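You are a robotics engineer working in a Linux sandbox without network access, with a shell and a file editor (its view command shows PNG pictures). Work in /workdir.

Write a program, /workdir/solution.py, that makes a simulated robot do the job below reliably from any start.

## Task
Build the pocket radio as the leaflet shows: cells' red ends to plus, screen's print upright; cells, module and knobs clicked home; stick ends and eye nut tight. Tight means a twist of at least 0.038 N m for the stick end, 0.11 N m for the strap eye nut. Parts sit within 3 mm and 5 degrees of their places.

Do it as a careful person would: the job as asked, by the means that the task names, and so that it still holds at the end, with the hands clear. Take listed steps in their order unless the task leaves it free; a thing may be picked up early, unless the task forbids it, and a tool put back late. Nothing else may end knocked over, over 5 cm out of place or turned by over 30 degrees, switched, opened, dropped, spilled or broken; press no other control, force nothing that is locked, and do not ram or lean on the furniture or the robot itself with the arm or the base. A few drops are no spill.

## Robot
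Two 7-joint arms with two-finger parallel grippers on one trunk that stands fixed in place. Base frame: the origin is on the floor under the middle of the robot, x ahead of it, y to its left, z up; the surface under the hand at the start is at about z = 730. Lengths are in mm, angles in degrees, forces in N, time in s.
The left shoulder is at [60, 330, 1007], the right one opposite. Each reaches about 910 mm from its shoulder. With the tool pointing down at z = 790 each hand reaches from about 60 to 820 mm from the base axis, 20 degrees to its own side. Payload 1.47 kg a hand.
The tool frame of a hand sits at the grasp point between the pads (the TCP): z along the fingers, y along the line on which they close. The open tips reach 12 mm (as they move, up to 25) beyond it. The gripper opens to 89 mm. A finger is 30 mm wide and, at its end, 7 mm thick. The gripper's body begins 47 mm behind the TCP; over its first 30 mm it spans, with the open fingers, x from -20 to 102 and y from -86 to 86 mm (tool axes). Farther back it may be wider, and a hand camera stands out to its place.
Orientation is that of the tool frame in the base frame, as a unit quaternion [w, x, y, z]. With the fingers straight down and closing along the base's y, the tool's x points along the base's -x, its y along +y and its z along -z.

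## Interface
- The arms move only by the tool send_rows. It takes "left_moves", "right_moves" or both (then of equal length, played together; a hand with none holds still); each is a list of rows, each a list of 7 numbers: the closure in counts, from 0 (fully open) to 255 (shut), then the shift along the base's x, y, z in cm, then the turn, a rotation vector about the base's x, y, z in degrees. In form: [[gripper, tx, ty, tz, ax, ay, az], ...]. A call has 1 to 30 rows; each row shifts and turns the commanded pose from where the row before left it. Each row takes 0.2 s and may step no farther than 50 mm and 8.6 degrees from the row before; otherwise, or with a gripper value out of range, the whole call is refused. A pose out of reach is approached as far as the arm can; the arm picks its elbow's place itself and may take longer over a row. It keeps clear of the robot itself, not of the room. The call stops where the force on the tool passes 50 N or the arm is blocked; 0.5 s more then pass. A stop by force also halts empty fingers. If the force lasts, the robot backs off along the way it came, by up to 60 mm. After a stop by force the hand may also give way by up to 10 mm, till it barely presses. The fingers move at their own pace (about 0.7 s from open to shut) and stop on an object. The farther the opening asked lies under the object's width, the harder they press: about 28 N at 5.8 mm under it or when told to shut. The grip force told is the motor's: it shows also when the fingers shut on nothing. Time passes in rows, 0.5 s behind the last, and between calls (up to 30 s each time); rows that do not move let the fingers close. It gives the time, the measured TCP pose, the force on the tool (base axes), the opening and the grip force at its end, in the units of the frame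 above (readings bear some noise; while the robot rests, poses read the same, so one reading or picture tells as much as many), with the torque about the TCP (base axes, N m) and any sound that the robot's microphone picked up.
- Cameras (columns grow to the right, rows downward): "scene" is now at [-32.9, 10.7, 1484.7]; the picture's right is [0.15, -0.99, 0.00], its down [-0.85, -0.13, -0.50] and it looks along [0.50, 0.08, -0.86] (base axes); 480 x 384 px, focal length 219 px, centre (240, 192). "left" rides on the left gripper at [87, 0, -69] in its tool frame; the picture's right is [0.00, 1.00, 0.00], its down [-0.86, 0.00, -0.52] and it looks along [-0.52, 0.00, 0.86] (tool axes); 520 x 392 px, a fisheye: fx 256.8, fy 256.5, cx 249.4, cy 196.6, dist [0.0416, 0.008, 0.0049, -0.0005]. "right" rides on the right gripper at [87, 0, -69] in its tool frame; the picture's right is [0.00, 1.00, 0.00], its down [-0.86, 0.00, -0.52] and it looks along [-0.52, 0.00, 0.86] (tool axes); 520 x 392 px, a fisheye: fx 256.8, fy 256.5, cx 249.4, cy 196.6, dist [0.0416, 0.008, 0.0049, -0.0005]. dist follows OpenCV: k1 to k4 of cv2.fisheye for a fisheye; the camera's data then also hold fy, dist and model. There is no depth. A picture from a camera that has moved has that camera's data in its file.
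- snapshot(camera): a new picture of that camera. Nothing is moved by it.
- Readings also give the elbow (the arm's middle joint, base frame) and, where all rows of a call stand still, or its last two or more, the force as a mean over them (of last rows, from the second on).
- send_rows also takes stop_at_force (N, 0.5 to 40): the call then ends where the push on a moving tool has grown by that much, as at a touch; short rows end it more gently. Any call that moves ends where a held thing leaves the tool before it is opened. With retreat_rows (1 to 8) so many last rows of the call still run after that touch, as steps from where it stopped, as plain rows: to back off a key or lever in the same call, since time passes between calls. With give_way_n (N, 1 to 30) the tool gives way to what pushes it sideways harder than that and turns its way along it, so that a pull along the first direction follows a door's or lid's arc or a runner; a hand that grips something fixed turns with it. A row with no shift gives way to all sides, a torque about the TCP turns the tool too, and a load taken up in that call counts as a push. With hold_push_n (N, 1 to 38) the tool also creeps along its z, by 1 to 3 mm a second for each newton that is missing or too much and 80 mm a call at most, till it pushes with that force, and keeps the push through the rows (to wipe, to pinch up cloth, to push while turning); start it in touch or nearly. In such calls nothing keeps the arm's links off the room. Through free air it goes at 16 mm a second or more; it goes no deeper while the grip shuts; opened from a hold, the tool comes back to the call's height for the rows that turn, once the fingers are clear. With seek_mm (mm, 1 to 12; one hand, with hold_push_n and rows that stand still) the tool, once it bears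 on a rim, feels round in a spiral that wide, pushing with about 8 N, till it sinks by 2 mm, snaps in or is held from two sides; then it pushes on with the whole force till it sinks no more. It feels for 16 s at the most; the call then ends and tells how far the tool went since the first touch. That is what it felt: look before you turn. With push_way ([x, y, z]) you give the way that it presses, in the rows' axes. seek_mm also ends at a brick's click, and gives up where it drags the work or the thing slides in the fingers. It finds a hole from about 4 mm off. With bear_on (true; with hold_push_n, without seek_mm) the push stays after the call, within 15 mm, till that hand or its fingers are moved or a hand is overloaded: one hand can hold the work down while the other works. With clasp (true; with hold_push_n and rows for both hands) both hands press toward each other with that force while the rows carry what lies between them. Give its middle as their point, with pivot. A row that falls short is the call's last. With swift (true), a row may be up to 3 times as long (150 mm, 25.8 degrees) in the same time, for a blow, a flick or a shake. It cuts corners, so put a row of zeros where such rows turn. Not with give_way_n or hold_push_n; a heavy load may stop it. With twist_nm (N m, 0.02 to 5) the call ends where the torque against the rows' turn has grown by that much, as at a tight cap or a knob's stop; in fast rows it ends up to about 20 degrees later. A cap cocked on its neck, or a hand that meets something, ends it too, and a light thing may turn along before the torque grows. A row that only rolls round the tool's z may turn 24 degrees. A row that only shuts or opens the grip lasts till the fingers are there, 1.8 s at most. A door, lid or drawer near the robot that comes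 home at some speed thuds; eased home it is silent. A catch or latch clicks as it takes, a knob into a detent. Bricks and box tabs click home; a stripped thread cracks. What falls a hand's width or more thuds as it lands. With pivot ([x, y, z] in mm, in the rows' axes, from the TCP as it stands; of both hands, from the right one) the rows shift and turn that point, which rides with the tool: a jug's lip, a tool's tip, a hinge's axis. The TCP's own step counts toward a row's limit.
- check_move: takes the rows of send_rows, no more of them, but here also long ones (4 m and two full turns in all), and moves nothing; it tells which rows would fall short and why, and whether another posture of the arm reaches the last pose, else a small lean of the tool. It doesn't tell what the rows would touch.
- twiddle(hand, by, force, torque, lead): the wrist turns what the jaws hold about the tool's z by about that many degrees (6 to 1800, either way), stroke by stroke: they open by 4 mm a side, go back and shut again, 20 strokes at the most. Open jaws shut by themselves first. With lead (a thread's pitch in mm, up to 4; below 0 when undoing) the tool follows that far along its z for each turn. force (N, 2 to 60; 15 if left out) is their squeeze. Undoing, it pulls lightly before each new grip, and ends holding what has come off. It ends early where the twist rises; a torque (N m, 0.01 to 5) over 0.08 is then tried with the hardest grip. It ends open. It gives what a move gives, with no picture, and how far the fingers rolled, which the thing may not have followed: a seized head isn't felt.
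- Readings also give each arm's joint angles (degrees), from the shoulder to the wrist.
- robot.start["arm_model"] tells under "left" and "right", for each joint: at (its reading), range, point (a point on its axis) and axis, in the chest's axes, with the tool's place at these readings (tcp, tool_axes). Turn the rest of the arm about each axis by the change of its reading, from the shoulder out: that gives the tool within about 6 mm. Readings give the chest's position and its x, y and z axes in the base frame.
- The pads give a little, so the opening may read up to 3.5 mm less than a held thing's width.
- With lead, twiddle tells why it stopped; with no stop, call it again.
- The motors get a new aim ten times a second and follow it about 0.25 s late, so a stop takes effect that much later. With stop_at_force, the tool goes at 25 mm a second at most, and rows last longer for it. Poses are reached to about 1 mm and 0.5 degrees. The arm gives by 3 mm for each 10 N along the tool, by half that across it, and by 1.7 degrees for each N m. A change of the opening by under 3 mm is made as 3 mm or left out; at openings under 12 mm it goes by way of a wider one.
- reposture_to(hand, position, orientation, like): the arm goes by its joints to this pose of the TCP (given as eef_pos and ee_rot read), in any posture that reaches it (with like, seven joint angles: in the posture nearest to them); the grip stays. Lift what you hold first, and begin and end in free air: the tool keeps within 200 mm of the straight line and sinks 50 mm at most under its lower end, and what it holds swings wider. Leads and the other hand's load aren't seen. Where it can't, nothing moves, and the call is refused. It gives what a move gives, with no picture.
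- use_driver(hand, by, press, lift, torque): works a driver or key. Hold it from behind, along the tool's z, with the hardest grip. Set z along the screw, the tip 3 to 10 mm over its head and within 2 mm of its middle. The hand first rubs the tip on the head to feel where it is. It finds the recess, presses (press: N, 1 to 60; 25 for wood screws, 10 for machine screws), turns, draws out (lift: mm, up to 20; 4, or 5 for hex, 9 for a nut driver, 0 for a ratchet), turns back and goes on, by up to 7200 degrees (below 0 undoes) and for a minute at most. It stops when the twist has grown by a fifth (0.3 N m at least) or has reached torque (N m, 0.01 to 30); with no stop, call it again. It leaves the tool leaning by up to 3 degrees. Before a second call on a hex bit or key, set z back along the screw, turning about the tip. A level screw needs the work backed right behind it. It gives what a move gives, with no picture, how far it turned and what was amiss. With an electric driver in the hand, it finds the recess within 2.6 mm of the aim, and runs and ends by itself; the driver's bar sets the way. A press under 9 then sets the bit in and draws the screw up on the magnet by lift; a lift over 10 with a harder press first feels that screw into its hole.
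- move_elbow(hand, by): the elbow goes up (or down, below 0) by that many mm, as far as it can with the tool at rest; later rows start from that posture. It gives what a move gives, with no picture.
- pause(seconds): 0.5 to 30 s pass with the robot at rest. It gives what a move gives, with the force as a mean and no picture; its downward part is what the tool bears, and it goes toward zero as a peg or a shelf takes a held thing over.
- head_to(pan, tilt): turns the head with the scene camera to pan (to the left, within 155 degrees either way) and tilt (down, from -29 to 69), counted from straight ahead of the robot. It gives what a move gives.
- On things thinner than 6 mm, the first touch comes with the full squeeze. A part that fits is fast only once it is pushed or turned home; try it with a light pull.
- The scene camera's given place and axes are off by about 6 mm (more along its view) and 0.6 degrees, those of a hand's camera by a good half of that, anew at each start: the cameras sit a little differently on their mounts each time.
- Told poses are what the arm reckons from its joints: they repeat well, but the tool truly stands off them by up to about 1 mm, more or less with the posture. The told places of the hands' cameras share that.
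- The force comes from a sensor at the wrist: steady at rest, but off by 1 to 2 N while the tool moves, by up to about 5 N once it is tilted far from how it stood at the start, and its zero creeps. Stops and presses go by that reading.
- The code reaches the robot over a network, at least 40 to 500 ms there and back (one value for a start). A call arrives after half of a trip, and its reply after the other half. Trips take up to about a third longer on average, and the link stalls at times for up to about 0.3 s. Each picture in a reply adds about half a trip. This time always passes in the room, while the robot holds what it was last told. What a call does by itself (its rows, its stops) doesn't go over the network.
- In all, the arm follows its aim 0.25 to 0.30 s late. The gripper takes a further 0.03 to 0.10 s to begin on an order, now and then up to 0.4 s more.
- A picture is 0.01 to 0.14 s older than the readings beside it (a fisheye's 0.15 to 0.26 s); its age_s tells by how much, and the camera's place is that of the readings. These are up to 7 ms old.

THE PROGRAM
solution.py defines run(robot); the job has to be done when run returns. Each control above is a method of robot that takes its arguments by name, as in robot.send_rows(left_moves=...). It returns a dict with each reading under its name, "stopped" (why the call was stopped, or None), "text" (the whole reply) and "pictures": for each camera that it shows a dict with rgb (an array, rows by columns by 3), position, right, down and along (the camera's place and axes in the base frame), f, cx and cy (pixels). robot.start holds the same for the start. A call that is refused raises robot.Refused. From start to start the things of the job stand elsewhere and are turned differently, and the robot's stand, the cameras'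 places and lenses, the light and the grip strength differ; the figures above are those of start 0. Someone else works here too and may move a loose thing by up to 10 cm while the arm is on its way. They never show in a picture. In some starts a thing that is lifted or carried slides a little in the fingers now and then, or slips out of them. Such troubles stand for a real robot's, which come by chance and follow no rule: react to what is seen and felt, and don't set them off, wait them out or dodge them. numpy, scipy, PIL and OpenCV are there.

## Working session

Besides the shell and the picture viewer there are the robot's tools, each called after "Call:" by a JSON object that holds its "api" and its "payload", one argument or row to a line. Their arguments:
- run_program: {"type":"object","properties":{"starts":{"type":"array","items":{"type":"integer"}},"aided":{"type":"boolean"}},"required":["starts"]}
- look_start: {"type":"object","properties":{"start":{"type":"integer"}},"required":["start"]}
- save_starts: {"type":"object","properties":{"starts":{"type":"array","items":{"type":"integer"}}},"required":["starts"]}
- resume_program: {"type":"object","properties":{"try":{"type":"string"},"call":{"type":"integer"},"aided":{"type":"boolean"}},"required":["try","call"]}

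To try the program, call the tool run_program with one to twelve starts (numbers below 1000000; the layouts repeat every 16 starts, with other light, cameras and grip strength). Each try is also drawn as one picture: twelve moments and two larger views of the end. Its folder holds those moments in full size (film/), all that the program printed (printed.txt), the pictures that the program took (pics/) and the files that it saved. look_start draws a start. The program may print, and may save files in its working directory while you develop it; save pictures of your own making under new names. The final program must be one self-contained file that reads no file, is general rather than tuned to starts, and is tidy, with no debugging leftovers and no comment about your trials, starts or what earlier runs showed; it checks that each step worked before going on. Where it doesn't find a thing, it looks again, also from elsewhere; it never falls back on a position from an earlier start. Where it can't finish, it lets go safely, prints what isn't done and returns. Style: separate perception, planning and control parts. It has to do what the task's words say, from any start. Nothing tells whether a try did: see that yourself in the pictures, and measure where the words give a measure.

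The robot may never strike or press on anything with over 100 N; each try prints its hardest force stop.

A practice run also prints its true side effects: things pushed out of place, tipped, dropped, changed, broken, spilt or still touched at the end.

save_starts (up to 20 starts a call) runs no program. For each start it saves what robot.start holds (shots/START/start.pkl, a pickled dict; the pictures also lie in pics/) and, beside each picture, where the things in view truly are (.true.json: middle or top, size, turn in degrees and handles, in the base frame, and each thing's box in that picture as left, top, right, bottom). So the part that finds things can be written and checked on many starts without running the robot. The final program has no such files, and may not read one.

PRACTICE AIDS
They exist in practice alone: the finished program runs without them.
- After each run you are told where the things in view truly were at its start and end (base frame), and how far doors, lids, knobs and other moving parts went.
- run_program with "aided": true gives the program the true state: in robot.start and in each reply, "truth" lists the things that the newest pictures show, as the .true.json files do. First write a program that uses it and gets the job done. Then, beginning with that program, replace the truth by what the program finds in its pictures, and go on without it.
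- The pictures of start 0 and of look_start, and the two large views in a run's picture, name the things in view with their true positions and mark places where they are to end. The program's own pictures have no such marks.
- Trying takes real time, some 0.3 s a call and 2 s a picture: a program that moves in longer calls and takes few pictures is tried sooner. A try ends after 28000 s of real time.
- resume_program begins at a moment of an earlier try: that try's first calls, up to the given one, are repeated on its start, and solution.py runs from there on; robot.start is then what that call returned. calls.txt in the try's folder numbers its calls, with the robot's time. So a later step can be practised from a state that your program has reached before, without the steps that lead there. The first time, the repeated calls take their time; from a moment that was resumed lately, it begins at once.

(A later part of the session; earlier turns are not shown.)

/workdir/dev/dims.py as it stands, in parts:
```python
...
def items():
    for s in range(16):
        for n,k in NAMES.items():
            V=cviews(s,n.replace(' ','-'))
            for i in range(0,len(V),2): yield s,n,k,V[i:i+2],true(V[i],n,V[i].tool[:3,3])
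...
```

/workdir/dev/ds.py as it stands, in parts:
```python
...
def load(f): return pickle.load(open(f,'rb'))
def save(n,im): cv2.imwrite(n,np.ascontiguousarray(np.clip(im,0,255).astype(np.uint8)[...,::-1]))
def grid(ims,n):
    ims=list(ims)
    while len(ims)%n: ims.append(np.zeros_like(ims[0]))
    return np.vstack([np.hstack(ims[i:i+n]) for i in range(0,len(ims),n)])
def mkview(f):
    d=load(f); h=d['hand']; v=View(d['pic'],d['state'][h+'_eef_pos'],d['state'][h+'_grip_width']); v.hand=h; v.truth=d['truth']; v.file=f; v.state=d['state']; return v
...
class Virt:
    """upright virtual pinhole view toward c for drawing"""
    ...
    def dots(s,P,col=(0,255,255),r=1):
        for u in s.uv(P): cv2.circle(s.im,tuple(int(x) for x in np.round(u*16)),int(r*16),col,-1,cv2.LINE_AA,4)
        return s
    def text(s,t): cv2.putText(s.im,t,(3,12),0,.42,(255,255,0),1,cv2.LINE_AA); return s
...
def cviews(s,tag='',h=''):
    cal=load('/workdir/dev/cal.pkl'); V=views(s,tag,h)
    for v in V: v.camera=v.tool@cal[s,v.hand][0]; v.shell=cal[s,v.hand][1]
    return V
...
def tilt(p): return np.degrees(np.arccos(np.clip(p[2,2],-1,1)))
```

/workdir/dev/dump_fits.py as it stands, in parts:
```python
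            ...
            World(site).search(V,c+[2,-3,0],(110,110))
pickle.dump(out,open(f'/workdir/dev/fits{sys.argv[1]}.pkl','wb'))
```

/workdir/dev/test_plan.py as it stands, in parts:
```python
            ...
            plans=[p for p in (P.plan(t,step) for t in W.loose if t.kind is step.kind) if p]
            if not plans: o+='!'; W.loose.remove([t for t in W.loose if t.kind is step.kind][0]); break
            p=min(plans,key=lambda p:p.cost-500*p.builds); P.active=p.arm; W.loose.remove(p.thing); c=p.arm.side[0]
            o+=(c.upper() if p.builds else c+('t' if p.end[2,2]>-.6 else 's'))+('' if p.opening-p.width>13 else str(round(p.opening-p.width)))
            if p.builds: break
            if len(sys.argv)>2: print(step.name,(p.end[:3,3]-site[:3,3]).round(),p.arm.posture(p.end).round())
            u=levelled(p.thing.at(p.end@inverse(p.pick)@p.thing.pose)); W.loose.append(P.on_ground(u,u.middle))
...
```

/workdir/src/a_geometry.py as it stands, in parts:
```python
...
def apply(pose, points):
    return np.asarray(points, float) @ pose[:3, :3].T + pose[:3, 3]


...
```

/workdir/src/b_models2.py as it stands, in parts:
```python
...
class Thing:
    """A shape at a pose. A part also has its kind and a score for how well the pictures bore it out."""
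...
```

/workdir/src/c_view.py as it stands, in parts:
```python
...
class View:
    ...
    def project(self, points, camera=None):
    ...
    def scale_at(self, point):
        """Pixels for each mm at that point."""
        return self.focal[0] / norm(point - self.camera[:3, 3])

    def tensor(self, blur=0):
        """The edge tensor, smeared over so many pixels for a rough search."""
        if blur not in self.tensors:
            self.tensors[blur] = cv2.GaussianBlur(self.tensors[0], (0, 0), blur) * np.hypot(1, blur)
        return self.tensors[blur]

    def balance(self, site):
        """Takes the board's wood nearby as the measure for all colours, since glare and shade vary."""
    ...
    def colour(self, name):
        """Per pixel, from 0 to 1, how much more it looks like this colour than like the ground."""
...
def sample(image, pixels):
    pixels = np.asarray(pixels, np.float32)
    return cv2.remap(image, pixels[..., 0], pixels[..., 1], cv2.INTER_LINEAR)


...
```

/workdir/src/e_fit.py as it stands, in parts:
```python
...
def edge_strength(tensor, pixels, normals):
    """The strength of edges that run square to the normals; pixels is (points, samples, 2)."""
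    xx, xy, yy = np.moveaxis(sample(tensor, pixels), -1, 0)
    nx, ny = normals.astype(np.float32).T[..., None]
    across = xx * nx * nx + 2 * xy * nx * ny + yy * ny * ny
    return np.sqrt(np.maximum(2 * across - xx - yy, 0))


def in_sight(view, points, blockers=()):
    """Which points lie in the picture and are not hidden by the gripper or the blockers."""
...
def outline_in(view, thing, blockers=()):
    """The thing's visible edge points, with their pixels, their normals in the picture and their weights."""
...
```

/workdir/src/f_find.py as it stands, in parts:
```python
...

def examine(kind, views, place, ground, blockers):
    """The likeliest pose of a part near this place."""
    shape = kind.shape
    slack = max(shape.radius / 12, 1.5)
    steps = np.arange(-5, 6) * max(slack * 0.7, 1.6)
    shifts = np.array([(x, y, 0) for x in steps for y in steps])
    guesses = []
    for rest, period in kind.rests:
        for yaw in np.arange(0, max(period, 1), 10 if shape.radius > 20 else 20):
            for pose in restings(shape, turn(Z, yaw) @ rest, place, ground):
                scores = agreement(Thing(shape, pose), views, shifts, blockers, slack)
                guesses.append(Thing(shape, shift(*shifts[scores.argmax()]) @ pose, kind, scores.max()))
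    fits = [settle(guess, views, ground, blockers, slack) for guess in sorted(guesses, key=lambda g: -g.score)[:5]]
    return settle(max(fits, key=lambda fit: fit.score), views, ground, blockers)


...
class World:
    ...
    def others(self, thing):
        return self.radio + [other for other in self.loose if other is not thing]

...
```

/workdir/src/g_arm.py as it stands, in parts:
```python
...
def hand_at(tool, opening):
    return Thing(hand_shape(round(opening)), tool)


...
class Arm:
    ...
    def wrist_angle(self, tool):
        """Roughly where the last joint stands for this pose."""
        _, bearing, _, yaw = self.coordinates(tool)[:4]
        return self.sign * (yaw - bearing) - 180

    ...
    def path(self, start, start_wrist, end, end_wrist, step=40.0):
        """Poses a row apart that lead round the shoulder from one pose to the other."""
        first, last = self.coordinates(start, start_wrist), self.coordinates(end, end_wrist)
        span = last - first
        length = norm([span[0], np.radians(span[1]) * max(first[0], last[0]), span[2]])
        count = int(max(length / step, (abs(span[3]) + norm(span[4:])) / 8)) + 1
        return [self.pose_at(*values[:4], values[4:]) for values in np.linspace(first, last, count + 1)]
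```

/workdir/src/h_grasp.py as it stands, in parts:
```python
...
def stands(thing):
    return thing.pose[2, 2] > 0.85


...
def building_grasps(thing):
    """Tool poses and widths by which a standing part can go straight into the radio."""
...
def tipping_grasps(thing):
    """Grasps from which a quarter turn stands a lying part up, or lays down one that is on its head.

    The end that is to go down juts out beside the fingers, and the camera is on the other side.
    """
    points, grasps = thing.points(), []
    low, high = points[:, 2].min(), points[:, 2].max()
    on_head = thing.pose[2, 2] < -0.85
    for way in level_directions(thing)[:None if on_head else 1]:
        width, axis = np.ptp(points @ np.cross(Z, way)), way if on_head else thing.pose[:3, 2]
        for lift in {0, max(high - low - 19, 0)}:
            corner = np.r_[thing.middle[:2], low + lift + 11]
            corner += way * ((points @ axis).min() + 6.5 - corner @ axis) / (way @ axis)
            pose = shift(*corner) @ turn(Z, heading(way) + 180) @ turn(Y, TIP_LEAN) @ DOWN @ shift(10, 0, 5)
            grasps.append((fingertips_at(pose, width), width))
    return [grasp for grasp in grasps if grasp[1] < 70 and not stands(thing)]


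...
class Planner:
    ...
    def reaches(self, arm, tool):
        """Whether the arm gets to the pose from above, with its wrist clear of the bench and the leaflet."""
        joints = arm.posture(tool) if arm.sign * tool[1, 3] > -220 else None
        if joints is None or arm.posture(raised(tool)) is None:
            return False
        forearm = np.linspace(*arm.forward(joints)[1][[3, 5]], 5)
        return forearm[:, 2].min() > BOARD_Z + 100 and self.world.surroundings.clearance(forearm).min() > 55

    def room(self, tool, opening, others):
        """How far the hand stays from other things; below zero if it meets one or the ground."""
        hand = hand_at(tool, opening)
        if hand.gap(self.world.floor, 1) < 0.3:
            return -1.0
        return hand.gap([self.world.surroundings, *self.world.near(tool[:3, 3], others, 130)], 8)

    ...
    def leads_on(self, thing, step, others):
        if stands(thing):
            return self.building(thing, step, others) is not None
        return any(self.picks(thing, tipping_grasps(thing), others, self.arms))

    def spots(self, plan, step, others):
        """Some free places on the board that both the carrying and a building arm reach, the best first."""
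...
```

```bash
cd /workdir && python3 - <<'E'
p='src/h_grasp.py'; s=open(p).read()
s=s.replace("""    points, grasps = thing.points(), []
    low, high = points[:, 2].min(), points[:, 2].max()
    on_head""","""    if stands(thing):
        return []
    points, grasps = thing.points(), []
    low, high = points[:, 2].min(), points[:, 2].max()
    on_head""").replace("if grasp[1] < 70 and not stands(thing)]","if grasp[1] < 70]")
open(p,'w').write(s)
s=open('dev/test_plan.py').read()
s=s.replace("""            p=min(plans""","""            if len(sys.argv)>2 and not any(p.builds or p.end[2,2]>-.6 for p in plans):
                for t in W.loose:
                    if t.kind is step.kind:
                        print('  ',step.name,(t.middle-site[:3,3]).round(),'site',site[:2,3].round(),'tilt %.0f'%tilt(t.pose),[(round(hand_at(g,w+10).gap(W.floor,1),1),round(P.room(g,w+10,W.others(t)),1),[int(P.reaches(a,g)) for a in arms],[round(a.wrist_angle(g)) for a in arms]) for g,w in (tipping_grasps(t) or building_grasps(t))[:4]])
            p=min(plans""").replace("            if len(sys.argv)>2: print(step.name,(p.end","            if len(sys.argv)>3: print(step.name,(p.end")
s=s.replace("if not plans: o+='!';","if not plans: o+='!'; print([((t.middle-site[:3,3]).round(),tilt(t.pose),[(round(hand_at(g,w+10).gap(W.floor,1),1),round(P.room(g,w+10,W.others(t)),1),[int(P.reaches(a,g)) for a in arms]) for g,w in building_grasps(t)]) for t in W.loose if t.kind is step.kind],site[:2,3]);")
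open('dev/test_plan.py','w').write(s)
E
export OMP_NUM_THREADS=1; (timeout 550 python3 dev/test_plan.py 0 v > /tmp/p0.txt 2>&1 ) & timeout 550 python3 dev/test_plan.py 1 v >/tmp/p1.txt 2>&1; wait; sed 's/np.float64//g' /tmp/p0.txt /tmp/p1.txt | cut -c1-260
```

```text
0 L L L R R R L ltL L L ltL ltL t 5
   eye nut [  -3. -239.    8.] site [443. -25.] tilt 89 [((-1.3), -1.0, [0, 1], [-87, 154])]
2 L L L R R R L rsrtR R R rsrtR rtR t 7
   right stick end [-193.  321.   -5.] site [543.  25.] tilt 90 [((-6.3), -1.0, [1, 0], [-46, 111])]
4 L L L R R R L ltL L R rtR lsltL t 5
   eye nut [-50. 138.   8.] site [493. -26.] tilt 90 [(1, (0.0), [1, 1], [-87, 167])]
   right knob [ -35. -162.    6.] site [493. -26.] tilt 0 [((-3.5), -1.0, [1, 1], [41, 31]), ((-3.0), -1.0, [1, 1], [71, 1]), ((-2.8), -1.0, [1, 1], [101, -29]), ((-2.3), -1.0, [1, 1], [131, -59])]
   right stick end [-27. 107.   6.] site [493. -26.] tilt 90 [((-3.0), -1.0, [1, 1], [-37, 113])]
6 L L10 rtR R R R L lsltL L rsR rtR rsrtR t 8
8 L L R R R R L rtR R R rtR rtR t 6
10 L L R R R R L ltL L R lsltL ltL t 5
   right cell [-200.  259.   -2.] site [544.  25.] tilt 0 [((-5.7), -1.0, [1, 0], [-81, 155]), ((-5.7), -1.0, [1, 0], [99, -25])]
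   eye nut [ -73. -102.    8.] site [544.  25.] tilt 90 [((-2.4), -1.0, [1, 1], [173, -95])]
12 L lsL L L R R L lsrtR R L ltL rtR t 7
   throttle gimbal [ 115. -344.   19.] site [643. -26.] tilt 14 [(1, 8, [0, 0], [-27, 68]), (1, (-8.7), [0, 0], [63, -22]), (1, (7.3), [0, 0], [153, -112]), (1, 8, [0, 0], [-117, 158])]
14 L L10 R R rsR R L ltL L L lsltL ltR t 8
   eye nut [-99.  76.   8.] site [493.  25.] tilt 89 [(1, (-1.0), [1, 1], [-168, -104])]
1 L L L R R R L lsltL L L lsltL rtR t 7
3 L7 L R R R R L ltL L L ltL rtR t 4
   eye nut [-194.  277.   -4.] site [493.  26.] tilt 115 [((-4.2), -1.0, [0, 0], [-160, -123]), ((-2.7), -1.0, [0, 0], [-160, -123])]
5 L L L R R L L lsltL R R rtR ltL t 6
   left stick end [-42. 151.   6.] site [543. -25.] tilt 90 [(1, (-3.4), [1, 1], [109, -39])]
   left stick end [-67. 156.   6.] site [543. -25.] tilt 90 [(1, (-4.5), [1, 1], [41, 31])]
7 L L L R R R L ltL L L lsltL ltL t 6
   right cell [  6. 100.  12.] site [642. -26.] tilt 11 [(1, (-0.4), [1, 1], [-156, -146]), (1, (-0.4), [1, 1], [24, 34])]
9 L lsL R R R R L rtR R R rsrtR rtR t 10
   eye nut [-210.  298.   -2.] site [493. -24.] tilt 114 [(1, 8, [0, 0], [-148, -127]), (1, 8, [0, 0], [-147, -126])]
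11 L L L R R L L lsltL L R rsrtR rtR t 7
[(array([-209., -197.,    2.]), (0.011385062243838711), [((-0.1), -1.0, [0, 1]), ((-0.1), -1.0, [0, 1]), ((-0.1), -1.0, [1, 1]), ((-0.1), -1.0, [1, 1])])] [644.05 -23.57]
   right knob [-50.  99.   6.] site [644. -24.] tilt 0 [((-2.4), -1.0, [1, 1], [124, -61]), ((-2.7), -1.0, [1, 1], [154, -91]), ((-2.7), -1.0, [1, 1], [-176, -121]), ((-2.0), -1.0, [1, 1], [-146, -151])]
13 L L R ! R R L rtR R lsL ltL ltR t 7
   right knob [-95. 260.   6.] site [ 543. -125.] tilt 0 [((-0.3), -1.0, [1, 1], [-56, 133]), ((-0.3), -1.0, [1, 1], [-26, 103]), ((-0.3), -1.0, [1, 1], [4, 73]), ((-0.3), -1.0, [1, 1], [34, 43])]
15 L L R R R R L ltL R rsR rtR rtR t 7
```

```bash
cd /workdir; ls -la dev/fits*.pkl; ps aux | grep dump_fits | head -3; tail -n 3 /tmp/a.txt; tail -n 3 /tmp/b.txt
```

```text
-rw-r--r-- 1 agent agent  55361 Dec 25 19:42 dev/fits.pkl
-rw-r--r-- 1 agent agent 420806 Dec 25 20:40 dev/fits0.pkl
-rw-r--r-- 1 agent agent 404508 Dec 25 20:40 dev/fits1.pkl
agent     3515  0.0  0.0   4320  2680 ?        S    20:41   0:00 grep dump_fits
```

```bash
cd /workdir && cat > dev/feat.py <<'E'
import sys; sys.path.insert(0,'/workdir/dev')
from ds import *
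F=load(f'/workdir/dev/fits{sys.argv[1]}.pkl'); cal=load('/workdir/dev/cal.pkl'); cache={}; cur=None
def getv(f,s):
    if f not in cache:
        v=mkview(f); v.camera=v.tool@cal[s,v.hand][0]; v.balance(cal[s,v.hand][1]); cache[f]=v
    return cache[f]
out=[]
for r in F:
    if r['s']!=cur: cache.clear(); cur=r['s']
    K=KINDS[r['kind']]
    if K.shape.radius>30: continue
    V=[getv(f,r['s']) for f in r['files']]; t=Thing(K.shape,r['pose'],K)
    B=[Thing(KINDS[k].shape if k else BACK_SHELL,p) for k,p in r['blockers']]
    pv=[]
    for v in V:
        pts,pix,nor,w=outline_in(v,t,B)
        if len(pix)<6: continue
        sc=v.scale_at(t.middle); e=np.tanh(edge_strength(v.tensor(),pix[:,None],nor)[:,0]/.06)
        hull=cv2.convexHull(v.project(t.points()).astype(np.float32))[:,0]
        mask=np.zeros(v.rgb.shape[:2],np.uint8); cv2.fillConvexPoly(mask,np.round(hull*16).astype(np.int32),1,8,4)
        d=cv2.distanceTransform(1-mask,cv2.DIST_L2,3); ring=(d>1.5)&(d<1.5+4*sc); ins=cv2.erode(mask,np.ones((3,3),np.uint8))>0
        if not ins.any(): continue
        c=v.colour(K.colours[0]); 
        pv.append(dict(w=w.sum(),sc=sc,e=(e*w).sum()/w.sum(),cin=c[ins].mean(),cring=c[ring].mean(),tin=np.median(v.tints[ins],0),tring=np.median(v.tints[ring],0),
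            gring=np.mean(1-2/v.likeness['ground'][ring]),others={n:(v.colour(n)[ins].mean(),v.colour(n)[ring].mean()) for n in('steel','orange','brass','red','dark','green')}))
    out.append({**r,'pv':pv})
pickle.dump(out,open(f'/workdir/dev/feat{sys.argv[1]}.pkl','wb'))
E
export OMP_NUM_THREADS=1; python3 dev/feat.py 0 & python3 dev/feat.py 1; wait
cat > dev/feat2.py <<'E'
import sys; sys.path.insert(0,'/workdir/dev')
from ds import *
F=load('/workdir/dev/feat0.pkl')+load('/workdir/dev/feat1.pkl')
def agg(r,f):
    return sum(p['w']*f(p) for p in r['pv'])/(sum(p['w'] for p in r['pv'])+1e-6)
for k in('stick end','knob','eye nut','link module'):
  for close in(0,1):
    R=[r for r in F if r['kind']==k and (len(r['files'])==2)==close and r['pv']]
    T=[r for r in R if r['e']<5]; N=[r for r in R if r['e']>8 and r['score']>.45]
    print(k,'close' if close else 'survey',len(T),len(N))
    for n,f in dict(score=lambda r:r['score'],e=lambda r:agg(r,lambda p:p['e']),cin=lambda r:agg(r,lambda p:p['cin']),cring=lambda r:agg(r,lambda p:p['cring']),d=lambda r:agg(r,lambda p:p['cin']-p['cring']),gring=lambda r:agg(r,lambda p:p['gring']),rg=lambda r:agg(r,lambda p:p['tin'][0])).items():
        print('   %6s T'%n,np.percentile([f(r) for r in T],[0,5,25,50,100]),' F',np.percentile([f(r) for r in N],[0,50,75,95,100]) if N else '')
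E
python3 dev/feat2.py
```

```text
stick end survey 30 32
    score T [0.58 0.59 0.64 0.7  0.81]  F [0.47 0.64 0.65 0.71 0.76]
        e T [0.51 0.56 0.62 0.67 0.84]  F [0.21 0.54 0.57 0.77 0.93]
      cin T [0.74 0.77 0.83 0.88 0.97]  F [0.53 0.91 0.94 0.98 0.99]
    cring T [0.   0.   0.   0.01 0.12]  F [0.04 0.47 0.58 0.69 0.82]
        d T [0.63 0.74 0.81 0.85 0.95]  F [0.17 0.42 0.6  0.65 0.66]
    gring T [0.89 0.95 0.98 1.   1.  ]  F [0.32 0.45 0.52 0.61 0.67]
       rg T [-0.18 -0.15 -0.13 -0.12 -0.09]  F [-0.18 -0.14 -0.12 -0.08  0.03]
stick end close 73 134
    score T [0.54 0.55 0.65 0.68 0.86]  F [0.45 0.55 0.6  0.7  0.73]
        e T [0.51 0.55 0.66 0.7  0.86]  F [0.16 0.43 0.62 0.77 0.96]
      cin T [0.57 0.66 0.78 0.84 0.98]  F [0.   0.89 0.97 0.99 0.99]
    cring T [0.   0.   0.   0.01 0.14]  F [0.   0.57 0.7  0.84 0.93]
        d T [0.56 0.66 0.77 0.82 0.93]  F [-0.13  0.28  0.36  0.51  0.73]
    gring T [0.74 0.86 0.93 0.97 1.  ]  F [0.   0.43 0.54 0.67 0.93]
       rg T [-0.18 -0.16 -0.14 -0.12 -0.08]  F [-0.84 -0.11 -0.08 -0.05  0.06]
knob survey 32 3
    score T [0.6  0.69 0.85 0.89 0.93]  F [0.48 0.48 0.55 0.6  0.61]
        e T [0.61 0.68 0.89 0.94 0.98]  F [0.67 0.79 0.79 0.79 0.79]
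      cin T [0.55 0.65 0.92 0.95 0.98]  F [0.09 0.13 0.36 0.55 0.6 ]
    cring T [0.   0.   0.   0.01 0.12]  F [0.   0.   0.01 0.02 0.02]
        d T [0.53 0.62 0.89 0.94 0.97]  F [0.09 0.13 0.35 0.53 0.58]
    gring T [0.8  0.83 0.9  0.96 1.  ]  F [0.88 0.89 0.92 0.95 0.96]
       rg T [0.13 0.16 0.28 0.38 0.43]  F [-0.06 -0.05  0.02  0.07  0.08]
knob close 73 70
    score T [0.51 0.64 0.82 0.9  0.94]  F [0.46 0.55 0.59 0.66 0.79]
        e T [0.63 0.77 0.92 0.95 0.98]  F [0.46 0.66 0.74 0.92 1.  ]
      cin T [0.24 0.47 0.72 0.92 0.98]  F [0.05 0.43 0.51 0.63 0.78]
    cring T [0.   0.   0.   0.01 0.21]  F [0.   0.04 0.06 0.31 0.49]
        d T [0.03 0.41 0.72 0.91 0.97]  F [-0.03  0.34  0.43  0.54  0.59]
    gring T [0.69 0.81 0.93 0.98 1.  ]  F [0.01 0.78 0.9  0.94 0.95]
       rg T [0.08 0.13 0.25 0.34 0.45]  F [-0.05  0.11  0.29  0.86  1.08]
eye nut survey 14 48
    score T [0.57 0.58 0.62 0.65 0.72]  F [0.49 0.62 0.65 0.68 0.7 ]
        e T [0.55 0.56 0.6  0.63 0.76]  F [0.41 0.56 0.65 0.76 0.82]
      cin T [0.57 0.58 0.67 0.69 0.86]  F [0.17 0.73 0.85 0.9  0.96]
    cring T [0.   0.01 0.01 0.02 0.13]  F [0.01 0.21 0.39 0.58 0.66]
        d T [0.54 0.56 0.62 0.66 0.85]  F [0.08 0.43 0.53 0.67 0.73]
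    gring T [0.92 0.92 0.95 0.98 1.  ]  F [0.14 0.55 0.95 1.   1.  ]
       rg T [-0.07 -0.04  0.01  0.03  0.08]  F [-0.03  0.03  0.26  0.38  0.42]
eye nut close 37 200
    score T [0.61 0.63 0.66 0.68 0.81]  F [0.45 0.51 0.53 0.61 0.71]
        e T [0.59 0.61 0.65 0.68 0.83]  F [0.3  0.58 0.63 0.75 0.93]
      cin T [0.55 0.59 0.64 0.7  0.86]  F [0.05 0.33 0.53 0.73 0.96]
    cring T [0.   0.01 0.02 0.03 0.24]  F [0.01 0.12 0.2  0.4  0.93]
        d T [0.33 0.45 0.59 0.65 0.84]  F [-0.12  0.22  0.33  0.53  0.62]
    gring T [0.74 0.82 0.93 0.99 1.  ]  F [0.04 0.57 0.88 0.99 1.  ]
       rg T [-0.06 -0.01  0.04  0.06  0.15]  F [-0.69  0.04  0.23  0.38  0.44]
link module survey 16 30
    score T [0.72 0.75 0.79 0.81 0.86]  F [0.46 0.54 0.57 0.62 0.65]
        e T [0.67 0.7  0.74 0.77 0.89]  F [0.32 0.42 0.47 0.54 0.58]
      cin T [0.73 0.87 0.93 0.96 0.97]  F [0.29 0.77 0.83 0.91 0.93]
    cring T [0.   0.01 0.03 0.05 0.24]  F [0.07 0.41 0.49 0.61 0.63]
        d T [0.65 0.66 0.83 0.89 0.95]  F [0.09 0.32 0.38 0.44 0.46]
    gring T [0.84 0.85 0.91 0.95 0.99]  F [0.14 0.39 0.5  0.58 0.61]
       rg T [-0.01 -0.    0.06  0.07  0.16]  F [-0.05  0.03  0.04  0.07  0.08]
link module close 39 17
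    score T [0.55 0.68 0.77 0.8  0.9 ]  F [0.45 0.46 0.49 0.51 0.51]
        e T [0.64 0.71 0.77 0.81 0.89]  F [0.38 0.55 0.61 0.73 0.75]
      cin T [0.4  0.58 0.75 0.83 0.97]  F [0.11 0.25 0.41 0.55 0.6 ]
    cring T [0.01 0.01 0.03 0.11 0.29]  F [0.06 0.14 0.22 0.27 0.31]
        d T [0.17 0.31 0.63 0.76 0.96]  F [-0.04  0.1   0.2   0.42  0.43]
    gring T [0.61 0.7  0.85 0.91 1.  ]  F [0.14 0.48 0.51 0.61 0.64]
       rg T [-0.06 -0.02  0.03  0.05  0.18]  F [-0.2  -0.01  0.03  0.09  0.12]
```

```bash
cd /workdir && cat > dev/feat2.py <<'E'
import sys; sys.path.insert(0,'/workdir/dev')
from ds import *
from collections import Counter
F=load('/workdir/dev/feat0.pkl')+load('/workdir/dev/feat1.pkl')
def agg(r,f):
    return sum(p['w']*f(p) for p in r['pv'])/(sum(p['w'] for p in r['pv'])+1e-6)
for a,b in((.5,0),(.3,.3),(0,.5)):
 print('----',a,b)
 for k in('stick end','knob','eye nut','link module'):
  for close in(0,1):
    R=[r for r in F if r['kind']==k and (len(r['files'])==2)==close and r['pv']]
    f=lambda r:r['score']-a*agg(r,lambda p:p['cring'])-b*(1-agg(r,lambda p:p['gring']))
    T=[r for r in R if r['e']<5]; N=[r for r in R if r['e']>8]
    t=np.sort([f(r) for r in T]); n=sorted([(round(f(r),2),r['on'][1][-4:] if r['on'][0]<14 else '-',len(r['pv'])) for r in N],reverse=True)
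    print(k,close,t[:4],'|',' '.join('%.2f%s%d'%x for x in n if x[1] not in('knob',' nut'))[:70],'|',[float(x[0]) for x in n if x[1] in('knob',' nut')][:3])
E
python3 dev/feat2.py
```

```text
---- 0.5 0
stick end 0 [0.53 0.56 0.58 0.58] | 0.59-3 0.59-1 0.58-3 0.53-3 0.53-3 0.52-2 0.51-3 0.50-2 0.50-2 0.49-2  | []
stick end 1 [0.53 0.53 0.54 0.55] | 0.68-2 0.63-2 0.57dule2 0.56dule2 0.55-2 0.55-1 0.55-1 0.54mbal1 0.53- | [0.48, 0.44, 0.43]
knob 0 [0.59 0.6  0.69 0.71] | 0.38-1 0.33-3 0.24-3 0.22-1 0.13-3 | [0.6, 0.48, 0.48]
knob 1 [0.4  0.52 0.56 0.62] | 0.77-1 0.69-1 0.68-1 0.64-2 0.60-2 0.59-1 0.58-2 0.57-2 0.54-1 0.53-2  | [0.61, 0.6, 0.6]
eye nut 0 [0.55 0.57 0.58 0.6 ] | 0.50-3 0.50-3 0.48-3 0.48-3 0.47-3 0.47-3 0.47-3 0.46-3 0.46-3 0.45-3  | [0.66, 0.63, 0.63]
eye nut 1 [0.52 0.53 0.58 0.58] | 0.65-1 0.60-2 0.59-2 0.57-1 0.56-2 0.56-1 0.56-1 0.56-1 0.55-1 0.54-2  | [0.65, 0.61, 0.6]
link module 0 [0.64 0.7  0.72 0.72] | 0.46-3 0.45-4 0.44-3 0.44-3 0.43-3 0.42-3 0.41-3 0.39-3 0.39-3 0.37-3  | [0.4, 0.39, 0.38]
link module 1 [0.44 0.53 0.58 0.62] | 0.47oard2 0.46-2 0.45-1 0.44-2 0.43-2 0.42-2 0.41-2 0.40oard2 0.40-2 0 | [0.37, 0.37, 0.37]
---- 0.3 0.3
stick end 0 [0.53 0.57 0.58 0.59] | 0.53-1 0.49-3 0.48-3 0.42-3 0.42-3 0.40-3 0.40-2 0.39-4 0.39-2 0.39-2  | []
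stick end 1 [0.53 0.53 0.54 0.54] | 0.51-2 0.49-2 0.48-2 0.48-1 0.45-2 0.44-2 0.43dule2 0.43-2 0.43-1 0.41 | [0.37, 0.36, 0.36]
knob 0 [0.54 0.58 0.67 0.68] | 0.26-1 0.23-3 0.12-1 0.05-3 0.05-3 | [0.59, 0.45, 0.44]
knob 1 [0.35 0.47 0.51 0.6 ] | 0.67-1 0.59-1 0.57-1 0.53-2 0.50-2 0.47-2 0.46-2 0.42dule1 0.42-2 0.39 | [0.58, 0.58, 0.56]
eye nut 0 [0.56 0.57 0.58 0.61] | 0.44-3 0.43-3 0.40-3 0.40-3 0.40-3 0.39-3 0.37-3 0.37-3 0.36-3 0.36-3  | [0.66, 0.64, 0.63]
eye nut 1 [0.53 0.54 0.55 0.58] | 0.59-2 0.51-1 0.49-2 0.44-2 0.43-2 0.43-1 0.43-1 0.42 end2 0.42 end2 0 | [0.61, 0.6, 0.59]
link module 0 [0.65 0.69 0.71 0.73] | 0.37-3 0.37-3 0.35-3 0.34-4 0.34-3 0.34-3 0.33-3 0.32-3 0.30-3 0.30-3  | [0.39, 0.37, 0.37]
link module 1 [0.41 0.5  0.51 0.58] | 0.35oard2 0.33oard2 0.33-2 0.33-2 0.32oard2 0.32-2 0.32-1 0.31-2 0.30o | [0.37, 0.34, 0.33]
---- 0 0.5
stick end 0 [0.55 0.58 0.59 0.59] | 0.54-1 0.47-3 0.43-4 0.43-3 0.43-3 0.42-4 0.42-4 0.41-2 0.39-4 0.39-3  | []
stick end 1 [0.51 0.53 0.54 0.54] | 0.52-2 0.50-2 0.49-2 0.47-1 0.46-2 0.45-1 0.45-1 0.44-1 0.43-2 0.42-2  | [0.37, 0.34, 0.33]
knob 0 [0.5  0.58 0.66 0.67] | 0.19-1 0.16-3 0.08-3 0.06-1 -0.05-3 | [0.59, 0.43, 0.42]
knob 1 [0.35 0.47 0.49 0.6 ] | 0.61-1 0.53-1 0.50-1 0.46-2 0.44-2 0.42dule1 0.41-2 0.39-2 0.36 end2 0 | [0.58, 0.57, 0.56]
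eye nut 0 [0.57 0.58 0.58 0.61] | 0.44-3 0.44-3 0.42-3 0.41-3 0.40-3 0.39-3 0.37-3 0.37-3 0.36-3 0.34-3  | [0.66, 0.64, 0.64]
eye nut 1 [0.54 0.58 0.59 0.6 ] | 0.60-2 0.45-2 0.44-1 0.43-2 0.42 end2 0.42 end2 0.41-2 0.41-2 0.41 end | [0.62, 0.61, 0.6]
link module 0 [0.69 0.7  0.73 0.74] | 0.38-3 0.37-3 0.35-3 0.34-3 0.34-3 0.32-3 0.31-3 0.31-3 0.30-3 0.30-2  | [0.39, 0.38, 0.37]
link module 1 [0.43 0.49 0.52 0.57] | 0.33oard2 0.33oard2 0.32-2 0.30-2 0.28-2 0.28-2 0.27oard2 0.27-2 0.27- | [0.38, 0.33, 0.33]
```

```bash
cd /workdir && cat > dev/feat3.py <<'E'
import sys; sys.path.insert(0,'/workdir/dev')
from ds import *
F=load('/workdir/dev/feat0.pkl')+load('/workdir/dev/feat1.pkl'); cal=load('/workdir/dev/cal.pkl')
def agg(r,f): return sum(p['w']*f(p) for p in r['pv'])/(sum(p['w'] for p in r['pv'])+1e-6)
f=lambda r:r['score']-.3*agg(r,lambda p:p['cring'])-.3*(1-agg(r,lambda p:p['gring']))
ims=[]
for r in F:
    if not r['pv']: continue
    sc=f(r); on=r['on'][0]<14 and r['on'][1][-4:] in('knob',' nut')
    if (r['e']>8 and sc>.455 and not on) or (r['e']<5 and sc<.52):
        V=[mkview(x) for x in r['files']]
        for v in V: v.camera=v.tool@cal[r['s'],v.hand][0]
        t=Thing(KINDS[r['kind']].shape,r['pose']); v=max(V,key=lambda v:outline_in(v,t)[3].sum())
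        ims.append(Virt(v,t.middle,70,170).dots(outline_in(v,t)[0],r=.6).text(f"{r['s']} {r['kind'][:5]} {'T' if r['e']<5 else 'F'} {sc:.2f} n{len(r['pv'])}/{len(V)}").im)
save('/workdir/pics/f.png',grid(ims,7))
E
python3 dev/feat3.py
```

```text
(no output)
```

View /workdir/pics/f.png

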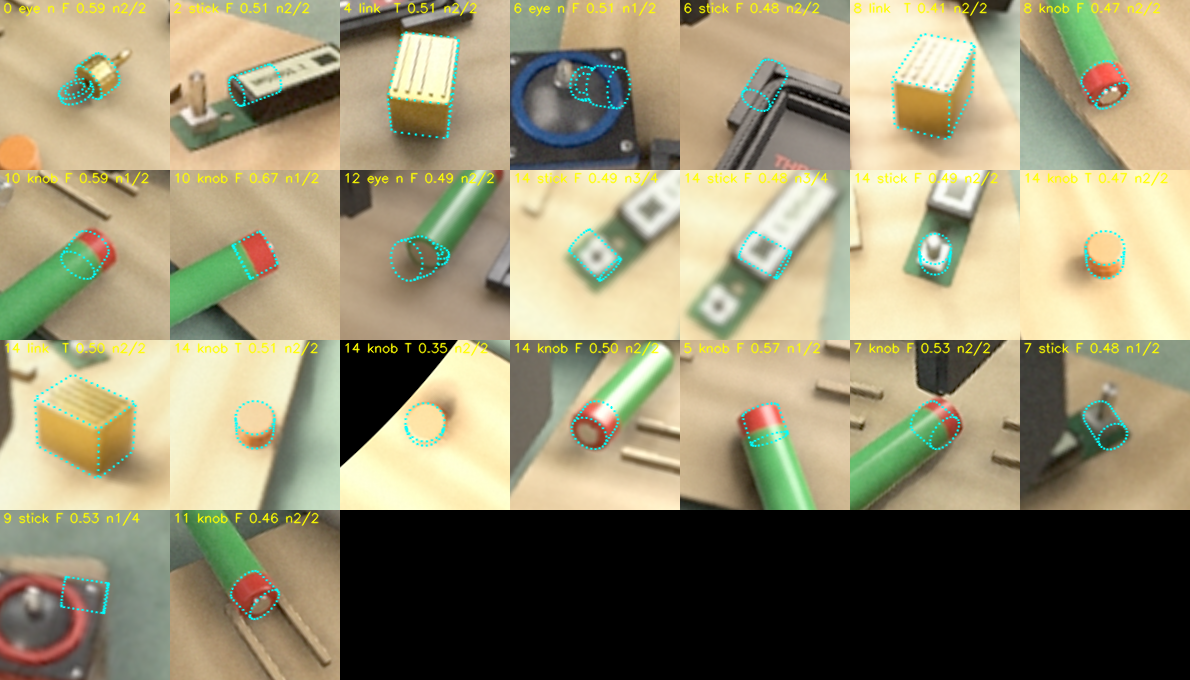

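```bash
cd /workdir && cat > /tmp/t.py <<'E'
import sys; sys.path.insert(0,'/workdir/dev')
from ds import *
V=cviews(14,'survey'); site=V[0].shell; ims=[]
for v in V[2:]:
    v.balance(site); ims.append(v.rgb)
    ims.append(255*np.dstack([v.colour('brass'),v.colour('board'),v.colour('display')]))
save('/workdir/pics/f.png',grid(ims,2))
for s in range(16):
    o=[]
    for h in('left','right'):
        v=cviews(s,'survey',h)[1]; P=apply(v.shell,[(x,y,0) for x in range(-170,-90,8) for y in range(-200,200,8)]); P=P[in_sight(v,P)]
        o.append(np.median(sample(v.rgb,v.project(P)[None])[0],0).round())
    print(s,*o,end=' ; ')
E
python3 /tmp/t.py
```

```text
0 [196. 168. 118.] [166. 143.  96.] ; 1 [187. 160. 115.] [189. 160. 114.] ; 2 [240. 187. 123.] [216. 165. 109.] ; 3 [147. 123.  85.] [96. 79. 55.] ; 4 [178. 151. 105.] [143. 125.  89.] ; 5 [216. 181. 129.] [219. 173. 117.] ; 6 [206. 164. 109.] [177. 144.  98.] ; 7 [183. 159. 108.] [170. 141.  95.] ; 8 [239. 194. 135.] [207. 170. 118.] ; 9 [150. 127.  89.] [189. 156. 106.] ; 10 [183. 157. 110.] [178. 142.  95.] ; 11 [154. 125.  83.] [155. 125.  85.] ; 12 [161. 133.  98.] [146. 123.  90.] ; 13 [156. 131.  92.] [153. 129.  92.] ; 14 [255. 252. 180.] [241. 219. 156.] ; 15 [255. 255. 188.] [216. 188. 138.] ; 
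```

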